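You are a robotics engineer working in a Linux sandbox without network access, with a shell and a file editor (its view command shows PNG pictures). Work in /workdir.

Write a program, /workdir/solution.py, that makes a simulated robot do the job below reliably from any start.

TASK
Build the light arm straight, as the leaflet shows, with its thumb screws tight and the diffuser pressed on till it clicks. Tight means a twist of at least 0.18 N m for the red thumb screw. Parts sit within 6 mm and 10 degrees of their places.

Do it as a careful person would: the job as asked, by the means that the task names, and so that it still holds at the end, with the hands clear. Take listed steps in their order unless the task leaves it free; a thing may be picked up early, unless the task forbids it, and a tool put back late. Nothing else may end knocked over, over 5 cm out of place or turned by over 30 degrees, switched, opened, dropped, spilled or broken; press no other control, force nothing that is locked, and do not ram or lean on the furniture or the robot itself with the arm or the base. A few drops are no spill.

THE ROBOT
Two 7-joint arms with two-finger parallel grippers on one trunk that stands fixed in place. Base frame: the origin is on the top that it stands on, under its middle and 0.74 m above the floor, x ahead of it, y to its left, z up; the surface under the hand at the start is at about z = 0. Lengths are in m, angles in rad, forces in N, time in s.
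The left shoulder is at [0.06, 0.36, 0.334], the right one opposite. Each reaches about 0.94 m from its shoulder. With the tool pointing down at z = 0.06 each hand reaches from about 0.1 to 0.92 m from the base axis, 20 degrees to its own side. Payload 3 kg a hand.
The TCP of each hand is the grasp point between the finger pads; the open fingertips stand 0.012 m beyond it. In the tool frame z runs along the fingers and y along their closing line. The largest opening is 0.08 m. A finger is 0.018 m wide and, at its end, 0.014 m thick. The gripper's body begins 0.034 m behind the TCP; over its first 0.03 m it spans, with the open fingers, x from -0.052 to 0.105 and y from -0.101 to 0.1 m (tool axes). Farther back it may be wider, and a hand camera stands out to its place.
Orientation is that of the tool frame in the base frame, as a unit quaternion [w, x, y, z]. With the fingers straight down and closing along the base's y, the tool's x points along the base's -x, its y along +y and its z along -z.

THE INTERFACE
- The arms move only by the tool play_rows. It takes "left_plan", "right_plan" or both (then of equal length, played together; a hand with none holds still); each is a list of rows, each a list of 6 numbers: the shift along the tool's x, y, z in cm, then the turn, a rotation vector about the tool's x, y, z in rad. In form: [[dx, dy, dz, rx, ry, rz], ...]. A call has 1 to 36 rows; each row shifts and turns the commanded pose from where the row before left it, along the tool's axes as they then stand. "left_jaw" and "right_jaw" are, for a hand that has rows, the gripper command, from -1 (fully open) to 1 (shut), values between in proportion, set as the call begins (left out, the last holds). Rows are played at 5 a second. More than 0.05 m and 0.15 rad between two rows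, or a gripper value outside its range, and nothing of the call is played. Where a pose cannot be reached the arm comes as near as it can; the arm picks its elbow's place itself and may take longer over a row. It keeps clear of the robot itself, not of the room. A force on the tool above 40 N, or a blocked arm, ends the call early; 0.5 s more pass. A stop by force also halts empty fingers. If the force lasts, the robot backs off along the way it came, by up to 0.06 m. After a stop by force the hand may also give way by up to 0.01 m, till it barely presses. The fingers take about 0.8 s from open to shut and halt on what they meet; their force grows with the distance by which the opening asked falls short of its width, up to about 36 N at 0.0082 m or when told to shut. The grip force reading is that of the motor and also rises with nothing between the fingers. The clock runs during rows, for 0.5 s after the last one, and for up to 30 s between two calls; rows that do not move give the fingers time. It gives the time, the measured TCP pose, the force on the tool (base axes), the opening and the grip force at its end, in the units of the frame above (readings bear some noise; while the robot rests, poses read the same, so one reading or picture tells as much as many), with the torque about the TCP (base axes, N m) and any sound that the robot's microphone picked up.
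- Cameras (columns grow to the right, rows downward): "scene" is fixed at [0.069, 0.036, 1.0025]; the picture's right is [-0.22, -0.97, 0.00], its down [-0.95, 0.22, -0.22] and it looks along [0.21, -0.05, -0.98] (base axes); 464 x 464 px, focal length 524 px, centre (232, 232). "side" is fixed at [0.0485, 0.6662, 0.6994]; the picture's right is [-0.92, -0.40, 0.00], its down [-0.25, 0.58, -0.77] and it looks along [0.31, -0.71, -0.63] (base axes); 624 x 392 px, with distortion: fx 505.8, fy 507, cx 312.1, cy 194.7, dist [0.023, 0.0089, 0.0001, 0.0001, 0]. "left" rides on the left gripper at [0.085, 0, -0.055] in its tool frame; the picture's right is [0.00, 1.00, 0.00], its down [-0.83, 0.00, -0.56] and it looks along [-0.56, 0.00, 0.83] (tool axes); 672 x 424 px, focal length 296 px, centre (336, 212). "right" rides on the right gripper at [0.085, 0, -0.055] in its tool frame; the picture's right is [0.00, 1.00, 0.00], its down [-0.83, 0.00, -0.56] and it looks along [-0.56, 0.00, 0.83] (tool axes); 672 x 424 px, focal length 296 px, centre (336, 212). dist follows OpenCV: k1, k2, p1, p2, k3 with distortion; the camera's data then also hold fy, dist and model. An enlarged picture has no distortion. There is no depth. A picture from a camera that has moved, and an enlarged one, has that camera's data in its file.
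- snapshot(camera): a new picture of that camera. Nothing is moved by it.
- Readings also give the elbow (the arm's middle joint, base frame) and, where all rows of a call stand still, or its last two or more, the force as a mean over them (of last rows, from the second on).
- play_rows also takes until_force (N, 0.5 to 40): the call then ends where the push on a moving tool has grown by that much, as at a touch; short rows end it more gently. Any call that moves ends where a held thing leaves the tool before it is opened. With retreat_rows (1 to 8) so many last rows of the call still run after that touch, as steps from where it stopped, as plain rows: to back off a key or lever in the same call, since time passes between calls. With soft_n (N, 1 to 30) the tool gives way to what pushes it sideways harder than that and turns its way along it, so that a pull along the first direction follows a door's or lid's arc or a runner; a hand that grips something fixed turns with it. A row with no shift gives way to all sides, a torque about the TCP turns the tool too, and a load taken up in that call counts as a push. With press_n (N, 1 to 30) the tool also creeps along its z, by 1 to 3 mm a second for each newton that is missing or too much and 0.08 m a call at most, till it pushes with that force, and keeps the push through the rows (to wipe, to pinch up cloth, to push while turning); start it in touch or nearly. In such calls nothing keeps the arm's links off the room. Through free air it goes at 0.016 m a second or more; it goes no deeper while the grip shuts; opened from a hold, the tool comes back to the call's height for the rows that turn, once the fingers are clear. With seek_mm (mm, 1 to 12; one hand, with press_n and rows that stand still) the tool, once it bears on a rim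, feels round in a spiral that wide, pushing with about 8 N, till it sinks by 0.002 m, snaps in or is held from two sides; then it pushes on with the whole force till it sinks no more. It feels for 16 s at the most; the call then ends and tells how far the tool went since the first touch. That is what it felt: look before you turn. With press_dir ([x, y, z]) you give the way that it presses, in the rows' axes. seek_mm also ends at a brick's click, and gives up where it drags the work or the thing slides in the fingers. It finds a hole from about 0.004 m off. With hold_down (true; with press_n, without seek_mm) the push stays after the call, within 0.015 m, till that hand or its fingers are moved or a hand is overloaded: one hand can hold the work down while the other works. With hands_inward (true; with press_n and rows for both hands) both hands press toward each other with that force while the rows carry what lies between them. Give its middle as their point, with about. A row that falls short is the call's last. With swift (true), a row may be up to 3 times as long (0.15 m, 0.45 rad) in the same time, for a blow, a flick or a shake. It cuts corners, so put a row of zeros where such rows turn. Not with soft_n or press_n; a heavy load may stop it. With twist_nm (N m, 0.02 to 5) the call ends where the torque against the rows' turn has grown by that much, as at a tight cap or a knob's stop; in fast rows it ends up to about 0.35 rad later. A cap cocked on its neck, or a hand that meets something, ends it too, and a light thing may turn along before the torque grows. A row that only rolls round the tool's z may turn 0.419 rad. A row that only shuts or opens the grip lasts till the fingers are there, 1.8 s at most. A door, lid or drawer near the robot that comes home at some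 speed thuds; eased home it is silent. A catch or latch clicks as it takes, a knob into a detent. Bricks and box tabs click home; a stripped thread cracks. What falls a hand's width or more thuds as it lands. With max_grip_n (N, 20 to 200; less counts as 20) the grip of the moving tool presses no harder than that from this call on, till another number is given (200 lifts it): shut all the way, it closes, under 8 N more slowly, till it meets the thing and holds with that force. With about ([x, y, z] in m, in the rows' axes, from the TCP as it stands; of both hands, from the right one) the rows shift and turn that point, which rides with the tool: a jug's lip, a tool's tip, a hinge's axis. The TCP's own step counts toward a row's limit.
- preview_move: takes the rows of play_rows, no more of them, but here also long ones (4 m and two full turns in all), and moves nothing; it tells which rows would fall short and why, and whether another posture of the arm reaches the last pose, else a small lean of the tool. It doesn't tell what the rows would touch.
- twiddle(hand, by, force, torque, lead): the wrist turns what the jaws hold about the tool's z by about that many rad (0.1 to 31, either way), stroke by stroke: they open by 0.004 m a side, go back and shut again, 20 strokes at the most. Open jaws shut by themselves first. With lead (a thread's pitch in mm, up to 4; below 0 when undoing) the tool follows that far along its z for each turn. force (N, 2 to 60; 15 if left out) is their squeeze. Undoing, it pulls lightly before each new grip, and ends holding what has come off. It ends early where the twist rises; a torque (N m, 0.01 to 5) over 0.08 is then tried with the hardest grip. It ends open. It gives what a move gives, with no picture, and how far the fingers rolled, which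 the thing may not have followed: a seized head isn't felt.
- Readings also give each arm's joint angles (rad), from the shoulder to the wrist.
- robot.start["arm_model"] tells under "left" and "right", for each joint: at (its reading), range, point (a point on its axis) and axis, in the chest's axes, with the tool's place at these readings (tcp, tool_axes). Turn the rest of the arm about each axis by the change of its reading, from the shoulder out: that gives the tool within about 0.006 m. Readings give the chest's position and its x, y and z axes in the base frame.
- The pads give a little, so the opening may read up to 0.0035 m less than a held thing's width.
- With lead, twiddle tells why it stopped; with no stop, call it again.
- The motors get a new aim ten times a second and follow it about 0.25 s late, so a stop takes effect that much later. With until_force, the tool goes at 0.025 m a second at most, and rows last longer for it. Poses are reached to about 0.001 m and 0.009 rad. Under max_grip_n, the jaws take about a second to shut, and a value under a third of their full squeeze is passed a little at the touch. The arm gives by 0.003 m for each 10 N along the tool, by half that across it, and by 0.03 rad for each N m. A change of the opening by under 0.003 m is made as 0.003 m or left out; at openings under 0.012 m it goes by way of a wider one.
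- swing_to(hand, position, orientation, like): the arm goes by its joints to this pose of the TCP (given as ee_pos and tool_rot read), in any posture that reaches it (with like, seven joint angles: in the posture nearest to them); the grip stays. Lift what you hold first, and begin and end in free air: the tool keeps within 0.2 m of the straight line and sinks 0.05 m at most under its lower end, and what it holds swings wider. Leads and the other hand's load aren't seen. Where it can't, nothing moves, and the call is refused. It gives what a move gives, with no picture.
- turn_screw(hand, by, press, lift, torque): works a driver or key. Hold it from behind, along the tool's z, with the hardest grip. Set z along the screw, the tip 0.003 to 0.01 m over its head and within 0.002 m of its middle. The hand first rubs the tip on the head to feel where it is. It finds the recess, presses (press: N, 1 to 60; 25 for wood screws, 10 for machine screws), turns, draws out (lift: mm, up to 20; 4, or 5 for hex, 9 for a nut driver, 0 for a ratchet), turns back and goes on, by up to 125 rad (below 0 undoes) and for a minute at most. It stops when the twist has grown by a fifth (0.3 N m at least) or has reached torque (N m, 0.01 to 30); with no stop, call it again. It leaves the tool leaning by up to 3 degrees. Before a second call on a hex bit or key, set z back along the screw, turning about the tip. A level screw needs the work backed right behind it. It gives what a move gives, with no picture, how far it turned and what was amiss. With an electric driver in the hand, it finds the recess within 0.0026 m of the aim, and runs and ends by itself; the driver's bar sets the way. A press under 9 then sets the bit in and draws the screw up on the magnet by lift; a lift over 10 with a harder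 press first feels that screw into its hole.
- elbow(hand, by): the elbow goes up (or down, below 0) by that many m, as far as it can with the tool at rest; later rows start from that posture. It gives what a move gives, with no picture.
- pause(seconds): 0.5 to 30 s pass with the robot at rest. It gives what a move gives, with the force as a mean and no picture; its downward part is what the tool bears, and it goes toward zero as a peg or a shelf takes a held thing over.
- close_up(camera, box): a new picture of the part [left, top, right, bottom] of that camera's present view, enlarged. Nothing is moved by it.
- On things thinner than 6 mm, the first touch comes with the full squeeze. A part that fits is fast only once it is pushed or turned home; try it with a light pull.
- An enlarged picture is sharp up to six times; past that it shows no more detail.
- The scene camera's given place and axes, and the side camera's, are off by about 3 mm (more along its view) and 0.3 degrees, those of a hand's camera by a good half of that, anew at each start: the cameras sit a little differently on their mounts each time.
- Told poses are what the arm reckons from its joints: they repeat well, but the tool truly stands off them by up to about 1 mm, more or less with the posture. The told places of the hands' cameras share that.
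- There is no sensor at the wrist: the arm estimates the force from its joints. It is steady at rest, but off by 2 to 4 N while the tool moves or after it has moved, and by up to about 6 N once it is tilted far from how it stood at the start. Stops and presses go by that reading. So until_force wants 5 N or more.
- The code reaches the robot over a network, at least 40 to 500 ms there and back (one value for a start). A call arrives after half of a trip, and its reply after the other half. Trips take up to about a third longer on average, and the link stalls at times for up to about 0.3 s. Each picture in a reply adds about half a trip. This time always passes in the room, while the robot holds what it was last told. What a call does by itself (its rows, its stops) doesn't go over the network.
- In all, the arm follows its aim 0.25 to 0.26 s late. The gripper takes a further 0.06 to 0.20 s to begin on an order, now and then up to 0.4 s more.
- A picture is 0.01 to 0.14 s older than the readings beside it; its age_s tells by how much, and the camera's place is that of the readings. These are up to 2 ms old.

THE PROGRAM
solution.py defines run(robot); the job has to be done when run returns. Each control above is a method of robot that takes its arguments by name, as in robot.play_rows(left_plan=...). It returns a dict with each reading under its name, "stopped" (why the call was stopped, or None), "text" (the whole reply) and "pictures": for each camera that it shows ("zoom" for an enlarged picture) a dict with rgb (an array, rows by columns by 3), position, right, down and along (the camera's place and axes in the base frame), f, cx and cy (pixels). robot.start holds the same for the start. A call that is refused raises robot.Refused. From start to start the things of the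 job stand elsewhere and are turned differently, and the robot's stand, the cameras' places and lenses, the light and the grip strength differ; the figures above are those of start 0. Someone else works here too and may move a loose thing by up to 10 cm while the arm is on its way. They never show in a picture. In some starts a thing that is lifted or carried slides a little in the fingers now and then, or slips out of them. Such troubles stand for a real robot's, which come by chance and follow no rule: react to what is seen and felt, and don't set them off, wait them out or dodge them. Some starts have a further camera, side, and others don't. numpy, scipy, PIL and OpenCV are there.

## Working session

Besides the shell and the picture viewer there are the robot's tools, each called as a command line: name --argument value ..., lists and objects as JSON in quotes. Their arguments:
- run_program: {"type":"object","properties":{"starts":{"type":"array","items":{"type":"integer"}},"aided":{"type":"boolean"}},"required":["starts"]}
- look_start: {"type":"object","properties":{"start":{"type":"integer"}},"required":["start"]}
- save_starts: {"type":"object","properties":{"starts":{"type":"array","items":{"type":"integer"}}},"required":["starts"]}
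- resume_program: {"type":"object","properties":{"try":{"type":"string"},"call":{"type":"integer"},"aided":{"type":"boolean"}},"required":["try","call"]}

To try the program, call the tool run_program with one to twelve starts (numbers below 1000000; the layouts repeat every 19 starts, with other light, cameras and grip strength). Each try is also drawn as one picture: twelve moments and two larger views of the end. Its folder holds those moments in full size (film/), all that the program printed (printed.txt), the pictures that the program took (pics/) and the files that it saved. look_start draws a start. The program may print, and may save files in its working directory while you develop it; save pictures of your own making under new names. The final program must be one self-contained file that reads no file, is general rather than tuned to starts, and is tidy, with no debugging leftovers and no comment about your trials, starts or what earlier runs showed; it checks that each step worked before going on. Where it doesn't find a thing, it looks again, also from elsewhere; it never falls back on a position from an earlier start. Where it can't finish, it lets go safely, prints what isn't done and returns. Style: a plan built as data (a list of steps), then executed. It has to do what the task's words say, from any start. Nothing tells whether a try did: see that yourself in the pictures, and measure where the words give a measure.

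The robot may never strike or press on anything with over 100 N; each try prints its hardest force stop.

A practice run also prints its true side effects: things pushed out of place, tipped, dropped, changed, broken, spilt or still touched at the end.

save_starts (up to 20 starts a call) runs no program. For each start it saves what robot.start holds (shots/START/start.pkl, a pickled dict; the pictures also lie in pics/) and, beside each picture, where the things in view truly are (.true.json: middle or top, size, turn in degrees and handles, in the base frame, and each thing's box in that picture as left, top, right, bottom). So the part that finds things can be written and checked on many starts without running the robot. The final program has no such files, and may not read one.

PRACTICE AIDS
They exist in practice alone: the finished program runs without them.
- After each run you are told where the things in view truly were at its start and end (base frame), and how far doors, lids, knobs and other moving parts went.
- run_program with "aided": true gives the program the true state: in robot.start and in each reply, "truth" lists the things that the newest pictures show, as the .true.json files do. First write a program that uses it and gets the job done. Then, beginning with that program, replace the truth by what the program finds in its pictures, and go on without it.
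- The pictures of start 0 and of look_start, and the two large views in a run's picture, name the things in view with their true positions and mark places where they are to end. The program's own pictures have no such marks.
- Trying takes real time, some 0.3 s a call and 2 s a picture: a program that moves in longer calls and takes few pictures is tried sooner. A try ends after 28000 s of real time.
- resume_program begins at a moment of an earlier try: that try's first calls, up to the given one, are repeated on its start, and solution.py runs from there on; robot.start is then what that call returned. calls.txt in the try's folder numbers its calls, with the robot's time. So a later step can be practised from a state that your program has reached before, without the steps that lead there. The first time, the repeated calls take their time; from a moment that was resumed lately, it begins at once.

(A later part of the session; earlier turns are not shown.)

View /workdir/tmp/scenes0.png

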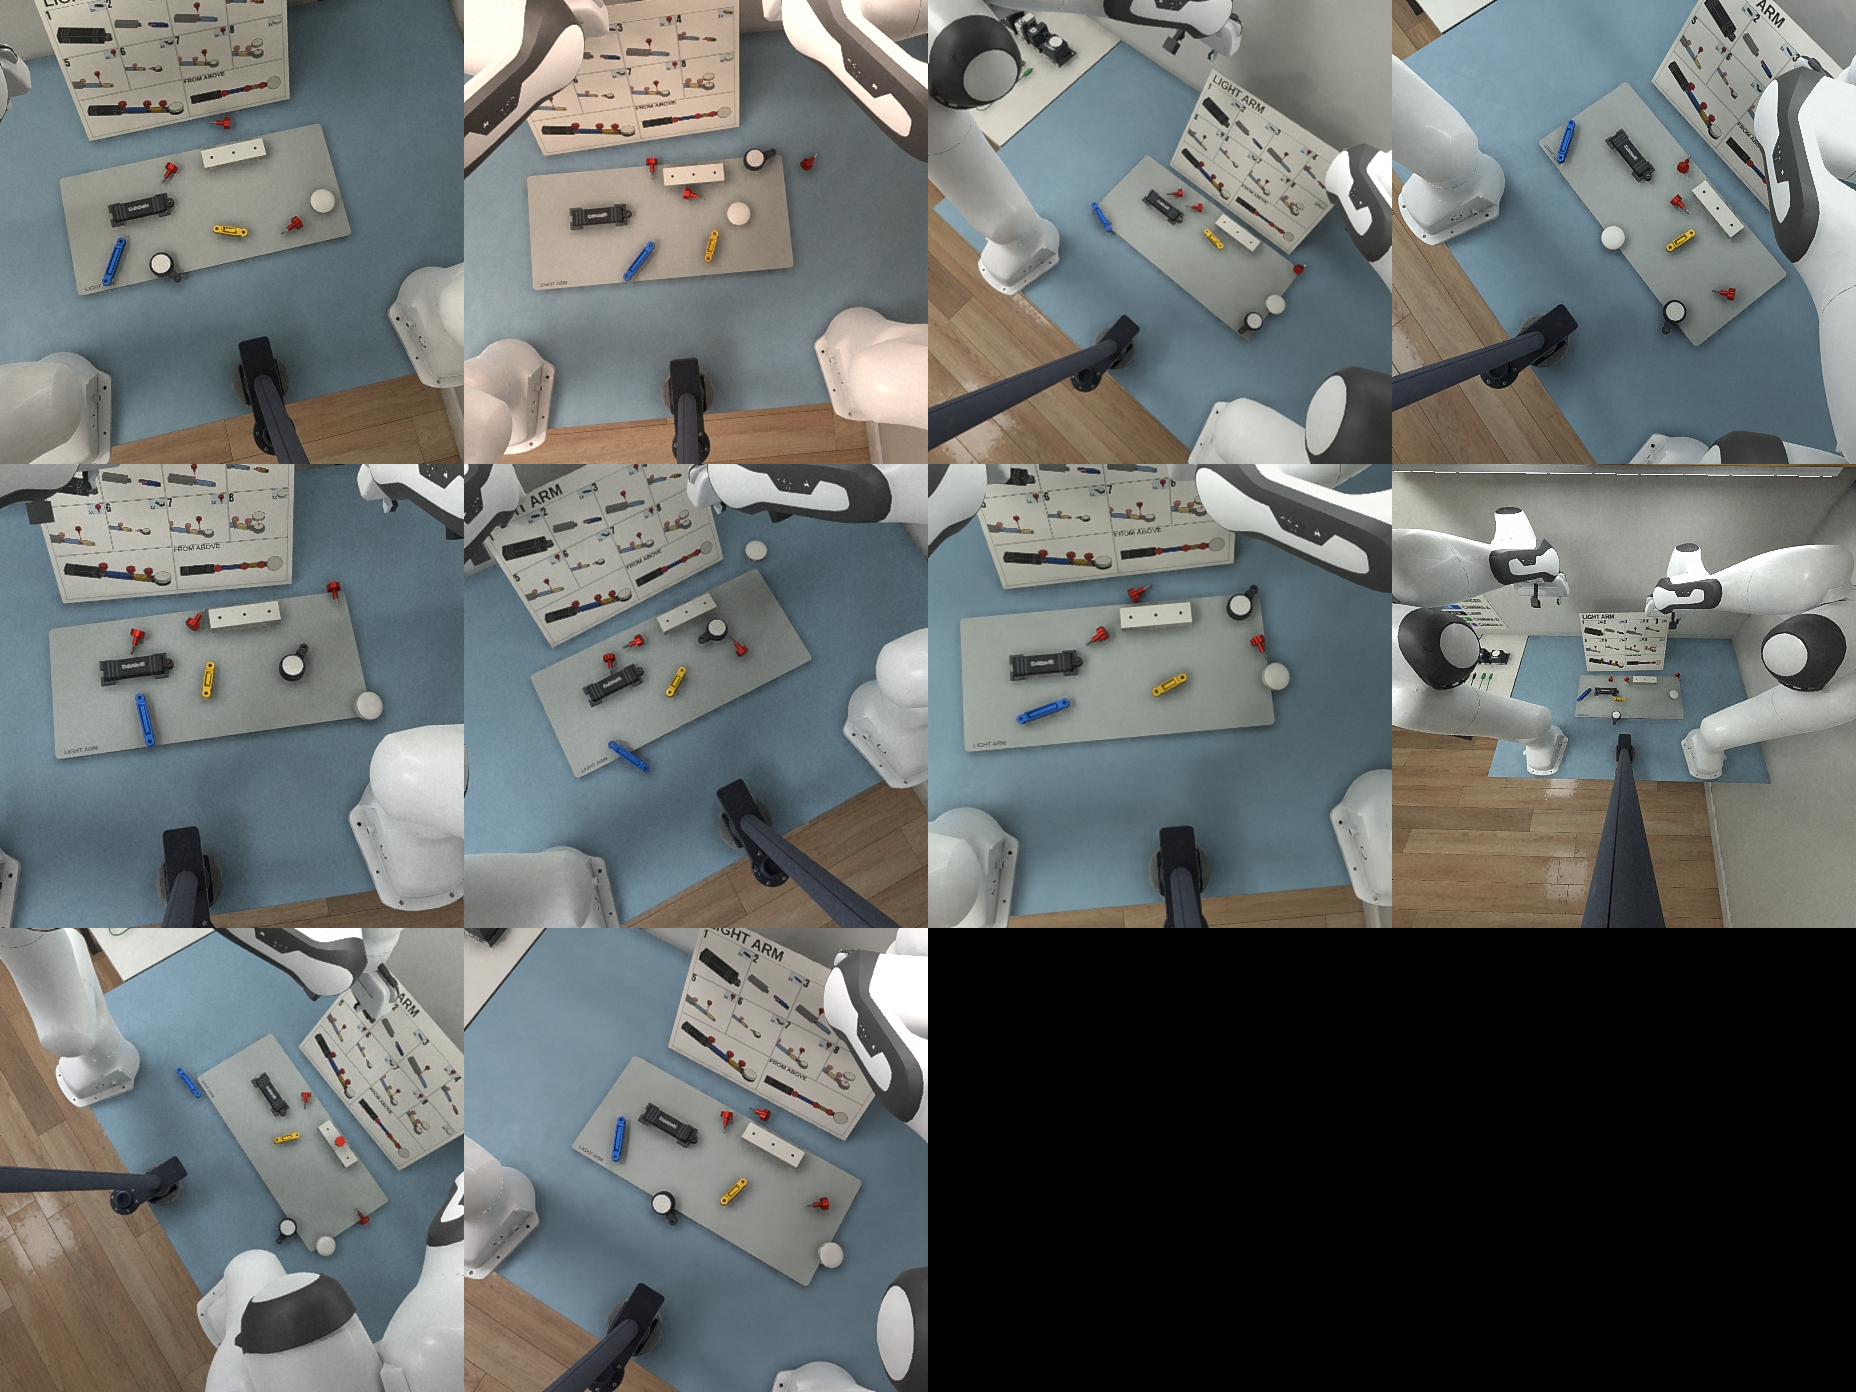

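View /workdir/tmp/scenes1.png

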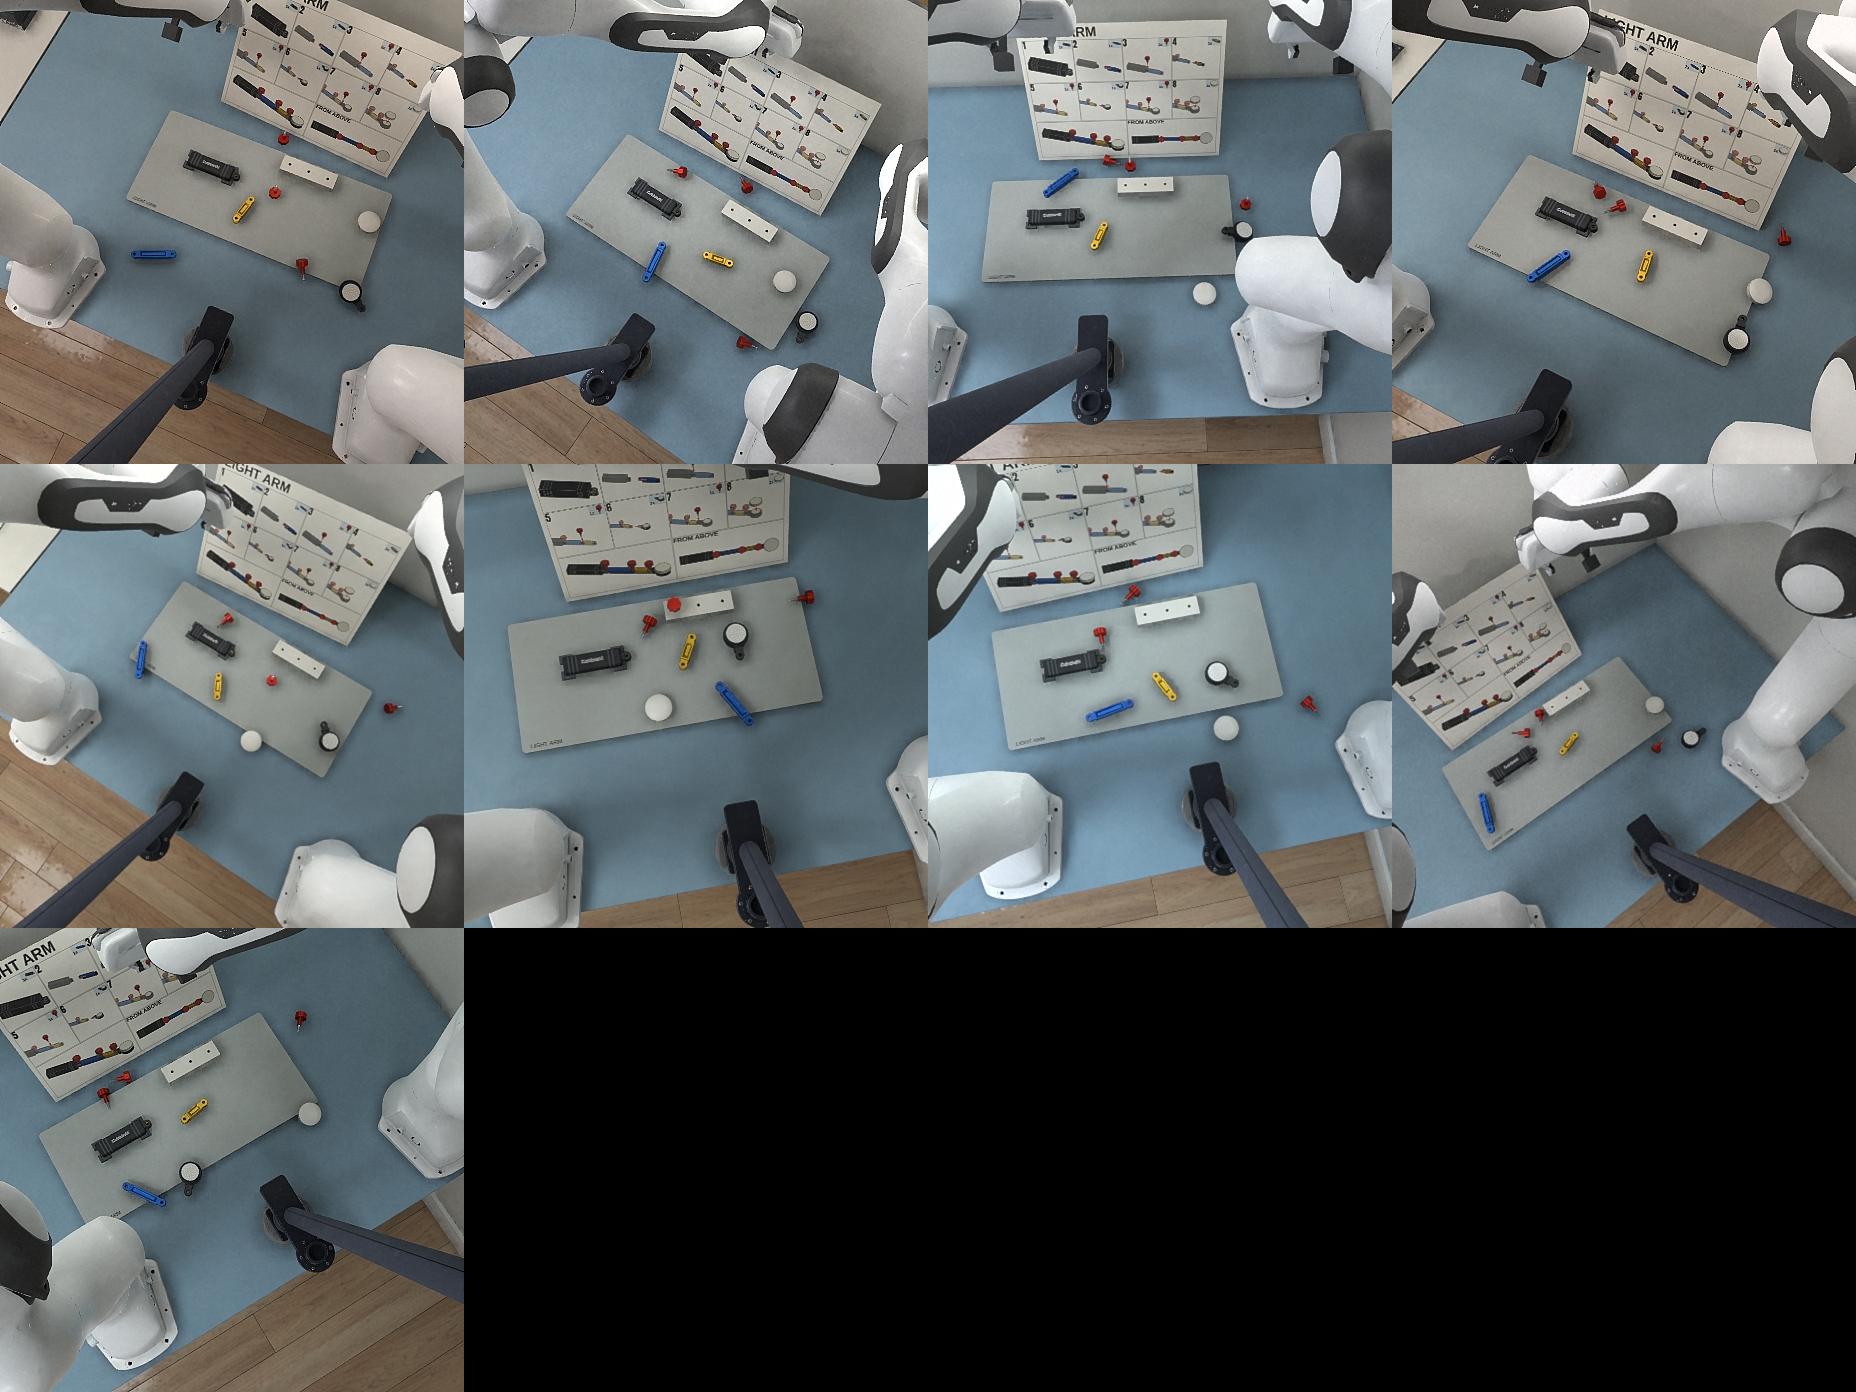

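```bash
cd /workdir; python3 -c "
import json,glob
for i in range(19):
    T={}
    t=json.load(open(f'shots/{i}/pics/000_scene.true.json'))['things']
    print('---',i)
    for x in t: print('  ',x['name'][:16].ljust(16),x['centre'],x['size'],x['yaw'],x['tilt'], {k:v for k,v in x.items() if k not in ('name','centre','size','yaw','tilt','foot_top_z','box')} or '')
"; python3 -c "import numpy,scipy,cv2,PIL;print(numpy.__version__,scipy.__version__,cv2.__version__,PIL.__version__)"; python3 -c "import mujoco" ; python3 -c "import matplotlib"; which gcc g++
```

```text
--- 0
   long blue arm    [0.274, 0.22, 0.017] [0.096, 0.016, 0.018] -30.0 0 
   short gold arm   [0.283, -0.009, 0.017] [0.068, 0.016, 0.018] 68.0 0 
   video lamp       [0.238, 0.126, 0.018] [0.071, 0.046, 0.02] 36.0 0 
   red thumb screw  [0.42, 0.087, 0.021] [0.025, 0.025, 0.045] 48.0 90 
   red thumb screw  [0.509, -0.037, 0.013] [0.025, 0.025, 0.045] -15.0 90 
   red thumb screw  [0.263, -0.123, 0.021] [0.025, 0.025, 0.045] -157.0 90 
   white diffuser   [0.301, -0.199, 0.016] [0.048, 0.048, 0.016] -71.0 0 
   light arm leafle [0.628, 0.018, 0.133] [0.42, 0.193, 0.265] -90.0 0 
   screw holder     [0.433, -0.05, 0.019] [0.124, 0.036, 0.022] -90.0 0 
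   hand grip        [0.365, 0.146, 0.019] [0.121, 0.032, 0.022] -90.0 0 
--- 1
   long blue arm    [0.265, 0.077, 0.017] [0.096, 0.016, 0.018] 138.0 0 
   short gold arm   [0.283, -0.073, 0.017] [0.068, 0.016, 0.018] 160.0 0 
   video lamp       [0.459, -0.192, 0.018] [0.071, 0.046, 0.02] 106.0 0 
   red thumb screw  [0.455, 0.036, 0.013] [0.025, 0.025, 0.045] 83.0 91 
   red thumb screw  [0.39, -0.049, 0.02] [0.025, 0.025, 0.045] -22.0 90 
   red thumb screw  [0.447, -0.3, 0.009] [0.025, 0.025, 0.045] -4.0 72 
   white diffuser   [0.345, -0.136, 0.016] [0.048, 0.048, 0.016] 102.0 0 
   light arm leafle [0.616, 0.059, 0.133] [0.42, 0.193, 0.265] -86.0 0 
   hand grip        [0.365, 0.146, 0.019] [0.121, 0.032, 0.022] -90.0 0 
   screw holder     [0.433, -0.05, 0.019] [0.124, 0.036, 0.022] -90.0 0 
   light arm board  [0.345, 0.03, 0.008] [0.54, 0.24, 0.015] -90.0 0 
--- 2
   long blue arm    [0.232, 0.262, 0.017] [0.096, 0.016, 0.018] -108.0 0 
   short gold arm   [0.38, -0.012, 0.017] [0.068, 0.016, 0.018] -98.0 0 
   video lamp       [0.261, -0.218, 0.018] [0.071, 0.046, 0.02] -13.0 0 
   red thumb screw  [0.418, 0.086, 0.021] [0.025, 0.025, 0.045] -146.0 90 
   red thumb screw  [0.414, 0.154, 0.021] [0.025, 0.025, 0.045] 46.0 90 
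   red thumb screw  [0.469, -0.237, 0.013] [0.025, 0.025, 0.045] -21.0 58 
   white diffuser   [0.344, -0.239, 0.016] [0.048, 0.048, 0.016] -165.0 0 
   light arm leafle [0.578, 0.018, 0.133] [0.42, 0.193, 0.265] -90.0 0 
   screw holder     [0.433, -0.05, 0.019] [0.124, 0.036, 0.022] -90.0 0 
   hand grip        [0.365, 0.146, 0.019] [0.121, 0.032, 0.022] -90.0 0 
   light arm board  [0.345, 0.03, 0.008] [0.54, 0.24, 0.015] -90.0 0 
--- 3
   long blue arm    [0.274, 0.31, 0.017] [0.096, 0.016, 0.018] -143.0 0 
   short gold arm   [0.333, -0.005, 0.017] [0.068, 0.016, 0.018] 177.0 0 
   video lamp       [0.224, -0.115, 0.018] [0.071, 0.046, 0.02] 26.0 0 
   red thumb screw  [0.38, 0.05, 0.021] [0.025, 0.025, 0.045] -174.0 90 
   red thumb screw  [0.449, 0.119, 0.017] [0.025, 0.025, 0.045] -8.0 71 
   red thumb screw  [0.335, -0.139, 0.017] [0.025, 0.025, 0.045] 97.0 72 
   white diffuser   [0.228, 0.082, 0.016] [0.048, 0.048, 0.016] -127.0 0 
   light arm leafle [0.613, 0.111, 0.133] [0.42, 0.193, 0.265] -88.0 0 
   screw holder     [0.433, 0.0, 0.019] [0.124, 0.036, 0.022] -90.0 0 
   hand grip        [0.365, 0.196, 0.019] [0.121, 0.032, 0.022] -90.0 0 
   light arm board  [0.345, 0.08, 0.008] [0.54, 0.24, 0.015] -90.0 0 
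--- 4
   long blue arm    [0.269, 0.044, 0.017] [0.096, 0.016, 0.018] 7.0 0 
   short gold arm   [0.324, -0.071, 0.017] [0.068, 0.016, 0.018] -15.0 0 
   video lamp       [0.337, -0.226, 0.018] [0.071, 0.046, 0.02] 140.0 0 
   red thumb screw  [0.444, -0.068, 0.021] [0.025, 0.025, 0.045] 47.0 90 
   red thumb screw  [0.413, 0.048, 0.017] [0.025, 0.025, 0.045] 107.0 72 
   red thumb screw  [0.455, -0.32, 0.013] [0.025, 0.025, 0.045] 88.0 91 
   white diffuser   [0.241, -0.336, 0.014] [0.048, 0.048, 0.016] 73.0 17 
   light arm leafle [0.6, -0.042, 0.133] [0.42, 0.193, 0.265] -93.0 0 
   hand grip        [0.365, 0.046, 0.019] [0.121, 0.032, 0.022] -90.0 0 
   screw holder     [0.433, -0.15, 0.019] [0.124, 0.036, 0.022] -90.0 0 
   light arm board  [0.345, -0.07, 0.008] [0.54, 0.24, 0.015] -90.0 0 
--- 5
   long blue arm    [0.217, 0.139, 0.015] [0.096, 0.016, 0.018] 28.0 13 
   short gold arm   [0.309, -0.012, 0.017] [0.068, 0.016, 0.018] 124.0 0 
   video lamp       [0.371, -0.129, 0.018] [0.071, 0.046, 0.02] -80.0 0 
   red thumb screw  [0.403, 0.091, 0.021] [0.025, 0.025, 0.045] -107.0 90 
   red thumb screw  [0.427, 0.03, 0.017] [0.025, 0.025, 0.045] 12.0 72 
   red thumb screw  [0.321, -0.162, 0.021] [0.025, 0.025, 0.045] -82.0 90 
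   white diffuser   [0.502, -0.309, 0.008] [0.048, 0.048, 0.016] 6.0 0 
   light arm leafle [0.606, -0.022, 0.133] [0.42, 0.193, 0.265] -87.0 0 
   screw holder     [0.433, -0.1, 0.019] [0.124, 0.036, 0.022] -90.0 0 
   hand grip        [0.365, 0.096, 0.019] [0.121, 0.032, 0.022] -90.0 0 
   light arm board  [0.345, -0.02, 0.008] [0.54, 0.24, 0.015] -90.0 0 
--- 6
   long blue arm    [0.283, 0.209, 0.017] [0.096, 0.016, 0.018] 105.0 0 
   short gold arm   [0.309, -0.013, 0.017] [0.068, 0.016, 0.018] -66.0 0 
   video lamp       [0.447, -0.159, 0.018] [0.071, 0.046, 0.02] 136.0 0 
   red thumb screw  [0.486, 0.022, 0.012] [0.025, 0.025, 0.045] -153.0 90 
   red thumb screw  [0.404, 0.11, 0.017] [0.025, 0.025, 0.045] 149.0 72 
   red thumb screw  [0.358, -0.18, 0.021] [0.025, 0.025, 0.045] 108.0 90 
   white diffuser   [0.308, -0.201, 0.014] [0.048, 0.048, 0.016] -107.0 15 
   light arm leafle [0.616, 0.062, 0.133] [0.42, 0.193, 0.265] -88.0 0 
   screw holder     [0.433, 0.0, 0.019] [0.124, 0.036, 0.022] -90.0 0 
   hand grip        [0.365, 0.196, 0.019] [0.121, 0.032, 0.022] -90.0 0 
   light arm board  [0.345, 0.08, 0.008] [0.54, 0.24, 0.015] -90.0 0 
--- 7
   long blue arm    [0.292, 0.213, 0.017] [0.096, 0.016, 0.018] -39.0 0 
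   short gold arm   [0.271, 0.033, 0.017] [0.068, 0.016, 0.018] 86.0 0 
   video lamp       [0.172, 0.046, 0.018] [0.071, 0.046, 0.02] -11.0 0 
   red thumb screw  [0.397, 0.079, 0.021] [0.025, 0.025, 0.045] 82.0 90 
   red thumb screw  [0.371, -0.012, 0.021] [0.025, 0.025, 0.045] 119.0 90 
   red thumb screw  [0.408, -0.286, 0.013] [0.025, 0.025, 0.045] 99.0 91 
   white diffuser   [0.304, -0.25, 0.016] [0.048, 0.048, 0.016] 87.0 0 
   light arm leafle [0.546, 0.009, 0.133] [0.42, 0.193, 0.265] -87.0 0 
   screw holder     [0.383, -0.1, 0.019] [0.124, 0.036, 0.022] -90.0 0 
   light arm board  [0.295, -0.02, 0.008] [0.54, 0.24, 0.015] -90.0 0 
   hand grip        [0.315, 0.096, 0.019] [0.121, 0.032, 0.022] -90.0 0 
--- 8
   long blue arm    [0.2, 0.198, 0.009] [0.096, 0.016, 0.018] -85.0 0 
   short gold arm   [0.334, -0.068, 0.017] [0.068, 0.016, 0.018] 161.0 0 
   video lamp       [0.2, -0.262, 0.014] [0.071, 0.046, 0.02] 26.0 11 
   red thumb screw  [0.432, -0.011, 0.017] [0.025, 0.025, 0.045] -139.0 72 
   red thumb screw  [0.433, -0.15, 0.036] [0.025, 0.025, 0.045] -90.0 0 
   red thumb screw  [0.382, -0.33, 0.013] [0.025, 0.025, 0.045] -1.0 91 
   white diffuser   [0.265, -0.345, 0.015] [0.048, 0.048, 0.016] 6.0 17 
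   light arm leafle [0.615, -0.076, 0.133] [0.42, 0.193, 0.265] -86.0 0 
   hand grip        [0.365, 0.046, 0.019] [0.121, 0.032, 0.022] -90.0 0 
   screw holder     [0.433, -0.15, 0.019] [0.124, 0.036, 0.022] -90.0 0 
   light arm board  [0.345, -0.07, 0.008] [0.54, 0.24, 0.015] -90.0 0 
--- 9
   long blue arm    [0.287, 0.223, 0.017] [0.096, 0.016, 0.018] 25.0 0 
   short gold arm   [0.312, -0.03, 0.017] [0.068, 0.016, 0.018] 166.0 0 
   video lamp       [0.216, 0.066, 0.015] [0.071, 0.046, 0.02] 62.0 23 
   red thumb screw  [0.487, 0.01, 0.009] [0.025, 0.025, 0.045] 22.0 72 
   red thumb screw  [0.429, 0.056, 0.017] [0.025, 0.025, 0.045] -124.0 72 
   red thumb screw  [0.371, -0.18, 0.021] [0.025, 0.025, 0.045] 38.0 90 
   white diffuser   [0.301, -0.25, 0.014] [0.048, 0.048, 0.016] -62.0 14 
   light arm leafle [0.617, 0.04, 0.133] [0.42, 0.193, 0.265] -89.0 0 
   screw holder     [0.433, -0.05, 0.019] [0.124, 0.036, 0.022] -90.0 0 
   light arm board  [0.345, 0.03, 0.008] [0.54, 0.24, 0.015] -90.0 0 
   hand grip        [0.365, 0.146, 0.019] [0.121, 0.032, 0.022] -90.0 0 
--- 10
   long blue arm    [0.135, 0.186, 0.009] [0.096, 0.016, 0.018] 113.0 0 
   short gold arm   [0.3, 0.049, 0.017] [0.068, 0.016, 0.018] 165.0 0 
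   video lamp       [0.215, -0.233, 0.015] [0.071, 0.046, 0.02] 57.0 20 
   red thumb screw  [0.496, 0.031, 0.023] [0.025, 0.025, 0.045] 0.0 180 
   red thumb screw  [0.364, 0.001, 0.031] [0.025, 0.025, 0.045] -95.0 180 
   red thumb screw  [0.226, -0.117, 0.014] [0.025, 0.025, 0.045] -125.0 63 
   white diffuser   [0.38, -0.21, 0.016] [0.048, 0.048, 0.016] 175.0 0 
   hand grip        [0.365, 0.146, 0.019] [0.121, 0.032, 0.022] -90.0 0 
   light arm leafle [0.611, -0.014, 0.133] [0.42, 0.193, 0.265] -95.0 0 
   screw holder     [0.433, -0.05, 0.019] [0.124, 0.036, 0.022] -90.0 0 
   light arm board  [0.345, 0.03, 0.008] [0.54, 0.24, 0.015] -90.0 0 
--- 11
   long blue arm    [0.194, 0.07, 0.017] [0.096, 0.016, 0.018] 10.0 0 
   short gold arm   [0.274, -0.04, 0.017] [0.068, 0.016, 0.018] -76.0 0 
   video lamp       [0.254, -0.27, 0.01] [0.071, 0.046, 0.02] 8.0 0 
   red thumb screw  [0.395, 0.151, 0.017] [0.025, 0.025, 0.045] 83.0 72 
   red thumb screw  [0.459, 0.01, 0.009] [0.025, 0.025, 0.045] -8.0 72 
   red thumb screw  [0.159, -0.192, 0.009] [0.025, 0.025, 0.045] -28.0 72 
   white diffuser   [0.313, -0.184, 0.016] [0.048, 0.048, 0.016] -61.0 0 
   light arm leafle [0.571, 0.043, 0.133] [0.42, 0.193, 0.265] -87.0 0 
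   screw holder     [0.383, -0.05, 0.019] [0.124, 0.036, 0.022] -90.0 0 
   hand grip        [0.315, 0.146, 0.019] [0.121, 0.032, 0.022] -90.0 0 
   light arm board  [0.295, 0.03, 0.008] [0.54, 0.24, 0.015] -90.0 0 
--- 12
   long blue arm    [0.401, 0.09, 0.017] [0.096, 0.016, 0.018] 129.0 0 
   short gold arm   [0.267, 0.001, 0.017] [0.068, 0.016, 0.018] -22.0 0 
   video lamp       [0.269, -0.296, 0.017] [0.071, 0.046, 0.02] -89.0 12 
   red thumb screw  [0.456, -0.026, 0.009] [0.025, 0.025, 0.045] 10.0 72 
   red thumb screw  [0.445, -0.066, 0.023] [0.025, 0.025, 0.045] -22.0 180 
   red thumb screw  [0.338, -0.323, 0.023] [0.025, 0.025, 0.045] -91.0 180 
   white diffuser   [0.135, -0.217, 0.008] [0.048, 0.048, 0.016] -115.0 0 
   light arm leafle [0.565, -0.063, 0.133] [0.42, 0.193, 0.265] -90.0 0 
   hand grip        [0.315, 0.096, 0.019] [0.121, 0.032, 0.022] -90.0 0 
   screw holder     [0.383, -0.1, 0.019] [0.124, 0.036, 0.022] -90.0 0 
   light arm board  [0.295, -0.02, 0.008] [0.54, 0.24, 0.015] -90.0 0 
--- 13
   long blue arm    [0.254, 0.131, 0.017] [0.096, 0.016, 0.018] -25.0 0 
   short gold arm   [0.334, -0.032, 0.017] [0.068, 0.016, 0.018] 8.0 0 
   video lamp       [0.287, -0.237, 0.018] [0.071, 0.046, 0.02] -173.0 0 
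   red thumb screw  [0.418, 0.075, 0.021] [0.025, 0.025, 0.045] -128.0 90 
   red thumb screw  [0.449, 0.128, 0.017] [0.025, 0.025, 0.045] 7.0 72 
   red thumb screw  [0.517, -0.247, 0.013] [0.025, 0.025, 0.045] -64.0 90 
   white diffuser   [0.383, -0.246, 0.015] [0.048, 0.048, 0.016] -167.0 18 
   light arm leafle [0.603, 0.008, 0.133] [0.42, 0.193, 0.265] -90.0 0 
   hand grip        [0.365, 0.146, 0.019] [0.121, 0.032, 0.022] -90.0 0 
   light arm board  [0.345, 0.03, 0.008] [0.54, 0.24, 0.015] -90.0 0 
   screw holder     [0.433, -0.05, 0.019] [0.124, 0.036, 0.022] -90.0 0 
--- 14
   long blue arm    [0.235, 0.267, 0.017] [0.096, 0.016, 0.018] 27.0 0 
   short gold arm   [0.277, 0.077, 0.017] [0.068, 0.016, 0.018] 29.0 0 
   video lamp       [0.312, -0.2, 0.018] [0.071, 0.046, 0.02] -132.0 0 
   red thumb screw  [0.421, 0.152, 0.017] [0.025, 0.025, 0.045] 112.0 72 
   red thumb screw  [0.358, -0.023, 0.031] [0.025, 0.025, 0.045] -126.0 180 
   red thumb screw  [0.458, -0.301, 0.009] [0.025, 0.025, 0.045] -35.0 72 
   white diffuser   [0.21, -0.057, 0.013] [0.048, 0.048, 0.016] 119.0 12 
   light arm leafle [0.612, 0.084, 0.133] [0.42, 0.193, 0.265] -85.0 0 
   hand grip        [0.365, 0.146, 0.019] [0.121, 0.032, 0.022] -90.0 0 
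   light arm board  [0.345, 0.03, 0.008] [0.54, 0.24, 0.015] -90.0 0 
   screw holder     [0.433, -0.05, 0.019] [0.124, 0.036, 0.022] -90.0 0 
--- 15
   long blue arm    [0.245, -0.031, 0.017] [0.096, 0.016, 0.018] -150.0 0 
   short gold arm   [0.354, 0.034, 0.017] [0.068, 0.016, 0.018] 152.0 0 
   video lamp       [0.357, -0.057, 0.018] [0.071, 0.046, 0.02] 0.0 0 
   red thumb screw  [0.433, 0.044, 0.036] [0.025, 0.025, 0.045] -90.0 0 
   red thumb screw  [0.408, 0.1, 0.021] [0.025, 0.025, 0.045] -124.0 90 
   red thumb screw  [0.419, -0.189, 0.013] [0.025, 0.025, 0.045] -5.0 91 
   white diffuser   [0.262, 0.102, 0.016] [0.048, 0.048, 0.016] 27.0 0 
   light arm leafle [0.59, 0.029, 0.133] [0.42, 0.193, 0.265] -89.0 0 
   screw holder     [0.433, 0.0, 0.019] [0.124, 0.036, 0.022] -90.0 0 
   light arm board  [0.345, 0.08, 0.008] [0.54, 0.24, 0.015] -90.0 0 
   hand grip        [0.365, 0.196, 0.019] [0.121, 0.032, 0.022] -90.0 0 
--- 16
   long blue arm    [0.212, 0.147, 0.017] [0.096, 0.016, 0.018] -81.0 0 
   short gold arm   [0.236, 0.035, 0.017] [0.068, 0.016, 0.018] 26.0 0 
   video lamp       [0.234, -0.079, 0.018] [0.071, 0.046, 0.02] 47.0 0 
   red thumb screw  [0.352, 0.137, 0.021] [0.025, 0.025, 0.045] 91.0 90 
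   red thumb screw  [0.432, 0.068, 0.013] [0.025, 0.025, 0.045] 33.0 90 
   red thumb screw  [0.141, -0.238, 0.012] [0.025, 0.025, 0.045] -58.0 90 
   white diffuser   [0.136, -0.066, 0.008] [0.048, 0.048, 0.016] -50.0 0 
   light arm leafle [0.557, 0.12, 0.133] [0.42, 0.193, 0.265] -88.0 0 
   hand grip        [0.315, 0.196, 0.019] [0.121, 0.032, 0.022] -90.0 0 
   light arm board  [0.295, 0.08, 0.008] [0.54, 0.24, 0.015] -90.0 0 
   screw holder     [0.383, 0.0, 0.019] [0.124, 0.036, 0.022] -90.0 0 
--- 17
   long blue arm    [0.3, 0.259, 0.017] [0.096, 0.016, 0.018] 165.0 0 
   short gold arm   [0.328, 0.013, 0.017] [0.068, 0.016, 0.018] -70.0 0 
   video lamp       [0.158, -0.255, 0.01] [0.071, 0.046, 0.02] 87.0 0 
   red thumb screw  [0.426, 0.035, 0.021] [0.025, 0.025, 0.045] -111.0 90 
   red thumb screw  [0.423, 0.096, 0.021] [0.025, 0.025, 0.045] 144.0 90 
   red thumb screw  [0.195, -0.171, 0.013] [0.025, 0.025, 0.045] -161.0 90 
   white diffuser   [0.285, -0.226, 0.016] [0.048, 0.048, 0.016] -87.0 0 
   light arm leafle [0.607, 0.057, 0.133] [0.42, 0.193, 0.265] -84.0 0 
   hand grip        [0.365, 0.146, 0.019] [0.121, 0.032, 0.022] -90.0 0 
   screw holder     [0.433, -0.05, 0.019] [0.124, 0.036, 0.022] -90.0 0 
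   light arm board  [0.345, 0.03, 0.008] [0.54, 0.24, 0.015] -90.0 0 
--- 18
   long blue arm    [0.189, 0.22, 0.017] [0.096, 0.016, 0.018] 34.0 0 
   short gold arm   [0.288, 0.047, 0.017] [0.068, 0.016, 0.018] 100.0 0 
   video lamp       [0.17, 0.125, 0.018] [0.071, 0.046, 0.02] -36.0 0 
   red thumb screw  [0.406, 0.192, 0.013] [0.025, 0.025, 0.045] 81.0 91 
   red thumb screw  [0.433, 0.146, 0.012] [0.025, 0.025, 0.045] -15.0 90 
   red thumb screw  [0.345, -0.248, 0.013] [0.025, 0.025, 0.045] 47.0 90 
   white diffuser   [0.162, -0.157, 0.013] [0.048, 0.048, 0.016] -109.0 13 
   light arm leafle [0.557, 0.077, 0.133] [0.42, 0.193, 0.265] -90.0 0 
   screw holder     [0.383, 0.0, 0.019] [0.124, 0.036, 0.022] -90.0 0 
   light arm board  [0.295, 0.08, 0.008] [0.54, 0.24, 0.015] -90.0 0 
   hand grip        [0.315, 0.196, 0.019] [0.121, 0.032, 0.022] -90.0 0 
2.3.5 1.16.1 4.12.0 12.3.0Traceback (most recent call last):
  File "<string>", line 1, in <module>
    import matplotlib
ModuleNotFoundError: No module named 'matplotlib'
which: no gcc in (/usr/local/sbin:/usr/local/bin:/usr/sbin:/usr/bin:/sbin:/bin)
which: no g++ in (/usr/local/sbin:/usr/local/bin:/usr/sbin:/usr/bin:/sbin:/bin)
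```

```bash
cd /workdir; mkdir -p src; cat > src/base.py <<'EOF'
import numpy as np, cv2, pickle
from scipy.spatial.transform import Rotation as Rot
np.set_printoptions(precision=4, suppress=True, linewidth=160)
DOWN = np.diag([-1.0, 1.0, -1.0])
def Rz(a): return Rot.from_rotvec([0,0,a]).as_matrix()
def Rv(v): return Rot.from_rotvec(v).as_matrix()
def q2m(q): return Rot.from_quat([q[1],q[2],q[3],q[0]]).as_matrix()
def m2q(R):
    q=Rot.from_matrix(R).as_quat(); return [q[3],q[0],q[1],q[2]]
class B:
    def __init__(s, robot):
        s.r=robot; s.last=robot.start; s.n=0
    def pose(s,h): return np.array(s.last[h+'_ee_pos']), q2m(s.last[h+'_tool_rot'])
    def rows(s,h,p,R,step=0.04,ang=0.14):
        p0,R0=s.pose(h)
        rv=Rot.from_matrix(R0.T@R).as_rotvec()
        n=int(max(1,np.ceil(np.linalg.norm(p-p0)/step),np.ceil(np.linalg.norm(rv)/ang)))
        out=[]; Rc=R0
        for i in range(n):
            out.append(list(Rc.T@(p-p0)/n*100)+list(rv/n)); Rc=Rc@Rv(rv/n)
        return [[float(x) for x in r] for r in out]
    def go(s,h,p,R,jaw=None,step=0.04,ang=0.14,**k):
        rows=s.rows(h,np.array(p,float),R,step,ang)
        for i in range(0,len(rows),36):
            kw={h+'_plan':rows[i:i+36]}
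            if jaw is not None: kw[h+'_jaw']=jaw
            s.last=s.r.play_rows(**kw,**k)
            if s.last['stopped']: print('stopped',s.last['stopped']); break
        return s.last
    def save(s,name,pic):
        cv2.imwrite(name+'.png',pic['rgb'][...,::-1])
        pickle.dump(pic,open(name+'.pkl','wb'))
def project(pic,P):
    d=np.asarray(P,float)-pic['position']
    z=d@pic['along']
    return np.stack([pic['cx']+pic['f']*(d@pic['right'])/z, pic['cy']+pic['f']*(d@pic['down'])/z],-1)
EOF
cat > src/e1.py <<'EOF'
def run(robot):
    b=B(robot)
    T={}
    for t in robot.start['truth']: T.setdefault(t['name'],[]).append(t)
    print(robot.start['truth'])
    r=b.go('right',[0.45,-0.35,0.35],DOWN)
    print(r['text']); print(r.keys(), r['pictures'].keys())
    # leaflet
    R=Rv([0,-0.35,0])@DOWN
    r=b.go('left',[0.47,0.02,0.30],R)
    p=robot.snapshot(camera='left'); print(p['text']); print(p.keys())
    b.save('leaf',p['pictures']['left'])
    for i,box in enumerate([[80,30,350,200],[320,30,590,200],[80,170,350,340],[320,170,590,340]]):
        z=robot.close_up(camera='left',box=box); print(z['text'])
        print({k:(v if k!='rgb' else v.shape) for k,v in z['pictures']['zoom'].items()})
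        b.save(f'leaf{i}',z['pictures']['zoom'])
EOF
cat src/base.py src/e1.py > solution.py
```

```text
(no output)
```

run_program --starts '[0]' --aided true

```text
start 0: the program ran to its end; ended at 8 s after 7 calls; force stops 0; side effects: none; picture: runs/003_start0/film.png
truly, at the start (base frame, m): long blue arm middle [0.274, 0.22, 0.017], turned -30.0 degrees; short gold arm middle [0.283, -0.009, 0.017], turned 68.0 degrees; video lamp middle [0.238, 0.126, 0.018], turned 36.0 degrees; red thumb screw middle [0.42, 0.087, 0.021], turned 48.0 degrees; red thumb screw middle [0.509, -0.037, 0.013], turned -15.0 degrees; red thumb screw middle [0.263, -0.123, 0.021], turned -157.0 degrees; white diffuser middle [0.301, -0.199, 0.016], turned -71.0 degrees; light arm leaflet middle [0.628, 0.018, 0.133], turned -90.0 degrees; screw holder middle [0.433, -0.05, 0.019], turned -90.0 degrees; hand grip middle [0.365, 0.146, 0.019], turned -90.0 degrees
truly, at the end (base frame, m): long blue arm middle [0.274, 0.22, 0.017], turned -30.0 degrees; short gold arm middle [0.283, -0.009, 0.017], turned 68.0 degrees; video lamp middle [0.238, 0.126, 0.018], turned 36.0 degrees; red thumb screw middle [0.42, 0.087, 0.021], turned 48.0 degrees; red thumb screw middle [0.509, -0.037, 0.013], turned -15.0 degrees; red thumb screw middle [0.263, -0.123, 0.021], turned -157.0 degrees; white diffuser middle [0.301, -0.199, 0.016], turned -71.0 degrees; light arm leaflet middle [0.628, 0.018, 0.133], turned -90.0 degrees; screw holder middle [0.433, -0.05, 0.019], turned -90.0 degrees; light arm board middle [0.345, 0.03, 0.008], turned -90.0 degrees; hand grip middle [0.365, 0.146, 0.019], turned -90.0 degrees
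.4522, 0.3141, 0.3525]
left_tool_rot: [0.0, -0.002, 1.0, -0.001]
left_contact_force: [0.1, 0.1, 0.2]
left_moment: [-0.02, 0.05, 0.03]
left_gripper_width: 0.0799
left_gripper_force: 0.0
left_joint angles: [0.098, -0.487, 0.016, 2.506, 0.01, 1.122, 0.11]
left_elbow: [-0.014, 0.3661, 0.652]
right_ee_pos: [0.4492, -0.3496, 0.3498]
right_tool_rot: [0.001, 0.0, 1.0, 0.002]
right_contact_force: [0.4, -0.5, 0.2]
right_moment: [0.0, 0.0, -0.33]
right_gripper_width: 0.0799
right_gripper_force: 0.1
right_joint angles: [0.099, -0.504, -0.068, 2.527, -0.033, 1.117, 0.054]
right_elbow: [-0.0202, -0.374, 0.6499]
right joints allow a turn about the tool's z of: [2.967, -4.538]
chest position: [0.0, 0.0, 0.3338]
chest axes: [[1.0, -0.0001, 0.0], [0.0001, 1.0, 0.0], [0.0, 0.0, 1.0]]
dict_keys(['stopped', 'text', 'time_s', 'left_ee_pos', 'left_tool_rot', 'left_contact_force', 'left_moment', 'left_gripper_width', 'left_gripper_force', 'left_joint angles', 'left_elbow', 'right_ee_pos', 'right_tool_rot', 'right_contact_force', 'right_moment', 'right_gripper_width', 'right_gripper_force', 'right_joint angles', 'right_elbow', "right joints allow a turn about the tool's z of", 'chest position', 'chest axes', 'truth', 'pictures']) dict_keys([])
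taken
dict_keys(['stopped', 'text', 'taken', 'truth', 'pictures'])
2.49 times; it has an f, cx and cy of its own
{'position': array([0.371 , 0.02  , 0.3226]), 'right': array([-0.0019,  1.    , -0.0007]), 'down': array([0.5806, 0.0017, 0.8142]), 'along': array([ 0.8142,  0.0011, -0.5806]), 'f': 737.8, 'cx': 637.2, 'cy': 453.4, 'age_s': 0.043, 'rgb': (424, 672, 3)}
2.49 times; it has an f, cx and cy of its own
{'position': array([0.371 , 0.0199, 0.3226]), 'right': array([-0.002 ,  1.    , -0.0007]), 'down': array([0.5806, 0.0017, 0.8142]), 'along': array([ 0.8142,  0.0011, -0.5806]), 'f': 737.8, 'cx': 39.8, 'cy': 453.4, 'age_s': 0.038, 'rgb': (424, 672, 3)}
2.49 times; it has an f, cx and cy of its own
{'position': array([0.371 , 0.02  , 0.3226]), 'right': array([-0.002 ,  1.    , -0.0007]), 'down': array([0.5806, 0.0017, 0.8142]), 'along': array([ 0.8142,  0.0012, -0.5806]), 'f': 737.8, 'cx': 637.2, 'cy': 105.0, 'age_s': 0.052, 'rgb': (424, 672, 3)}
2.49 times; it has an f, cx and cy of its own
{'position': array([0.371 , 0.02  , 0.3226]), 'right': array([-0.002 ,  1.    , -0.0007]), 'down': array([0.5806, 0.0017, 0.8142]), 'along': array([ 0.8142,  0.0012, -0.5806]), 'f': 737.8, 'cx': 39.8, 'cy': 105.0, 'age_s': 0.047, 'rgb': (424, 672, 3)}
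```

```bash
cd /workdir; ls -R runs/003_start0 | head -60; cat runs/003_start0/calls.txt; head -c 1500 runs/003_start0/printed.txt; cd runs/003_start0; python3 -c "
import cv2,numpy as np,glob
f=lambda i: cv2.imread(glob.glob(f'**/leaf{i}.png',recursive=True)[0])
W=np.vstack([np.hstack([f(0),f(1)]),np.hstack([f(2),f(3)])])[::-1,::-1]
cv2.imwrite('/workdir/tmp/a.png',W)"
```

```text
runs/003_start0:
calls.txt
film
film.png
leaf.pkl
leaf.png
leaf0.pkl
leaf0.png
leaf1.pkl
leaf1.png
leaf2.pkl
leaf2.png
leaf3.pkl
leaf3.png
pics
printed.txt
solution.py

runs/003_start0/film:
00_0s.png
01_0s.png
02_0s.png
03_5s.png
04_5s.png
05_5s.png
06_5s.png
07_5s.png
08_5s.png
09_8s.png
10_8s.png
11_8s.png

runs/003_start0/pics:
000_left.json
000_left.png
000_right.json
000_right.png
000_scene.json
000_scene.png
000_side.json
000_side.png
004_left.json
004_left.png
005_zoom.json
005_zoom.png
006_zoom.json
006_zoom.png
007_zoom.json
007_zoom.png
008_zoom.json
008_zoom.png
1 2.3 s play_rows
2 5.4 s play_rows
3 5.7 s snapshot
4 6.1 s close_up
5 6.6 s close_up
6 7.0 s close_up
7 7.5 s close_up
[{'name': 'long blue arm', 'centre': [0.274, 0.22, 0.017], 'size': [0.096, 0.016, 0.018], 'yaw': -30.0, 'tilt': 0, 'foot_top_z': [0.008, 0.026]}, {'name': 'short gold arm', 'centre': [0.283, -0.009, 0.017], 'size': [0.068, 0.016, 0.018], 'yaw': 68.0, 'tilt': 0, 'foot_top_z': [0.008, 0.026]}, {'name': 'video lamp', 'centre': [0.238, 0.126, 0.018], 'size': [0.071, 0.046, 0.02], 'yaw': 36.0, 'tilt': 0, 'foot_top_z': [0.008, 0.028]}, {'name': 'red thumb screw', 'centre': [0.42, 0.087, 0.021], 'size': [0.025, 0.025, 0.045], 'yaw': 48.0, 'tilt': 90, 'foot_top_z': [0.005, 0.037]}, {'name': 'red thumb screw', 'centre': [0.509, -0.037, 0.013], 'size': [0.025, 0.025, 0.045], 'yaw': -15.0, 'tilt': 90, 'foot_top_z':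 [-0.005, 0.031]}, {'name': 'red thumb screw', 'centre': [0.263, -0.123, 0.021], 'size': [0.025, 0.025, 0.045], 'yaw': -157.0, 'tilt': 90, 'foot_top_z': [0.003, 0.039]}, {'name': 'white diffuser', 'centre': [0.301, -0.199, 0.016], 'size': [0.048, 0.048, 0.016], 'yaw': -71.0, 'tilt': 0, 'foot_top_z': [0.008, 0.024]}, {'name': 'light arm leaflet', 'centre': [0.628, 0.018, 0.133], 'size': [0.42, 0.193, 0.265], 'yaw': -90.0, 'tilt': 0, 'foot_top_z': [0.0, 0.265]}, {'name': 'screw holder', 'centre': [0.433, -0.05, 0.019], 'size': [0.124, 0.036, 0.022], 'yaw': -90.0, 'tilt': 0, 'foot_top_z': [0.008, 0.03]}, {'name': 'hand grip', 'centre': [0.365, 0.146, 0.019], 'size': [0.121, 0.032, 0.022], 'yaw': -90.0, 'tilt': 0, 'foot_top_z': [0.008, 0.03]}]
time_s: 2.3
left_ee_pos: [0.4522, 0.3
```

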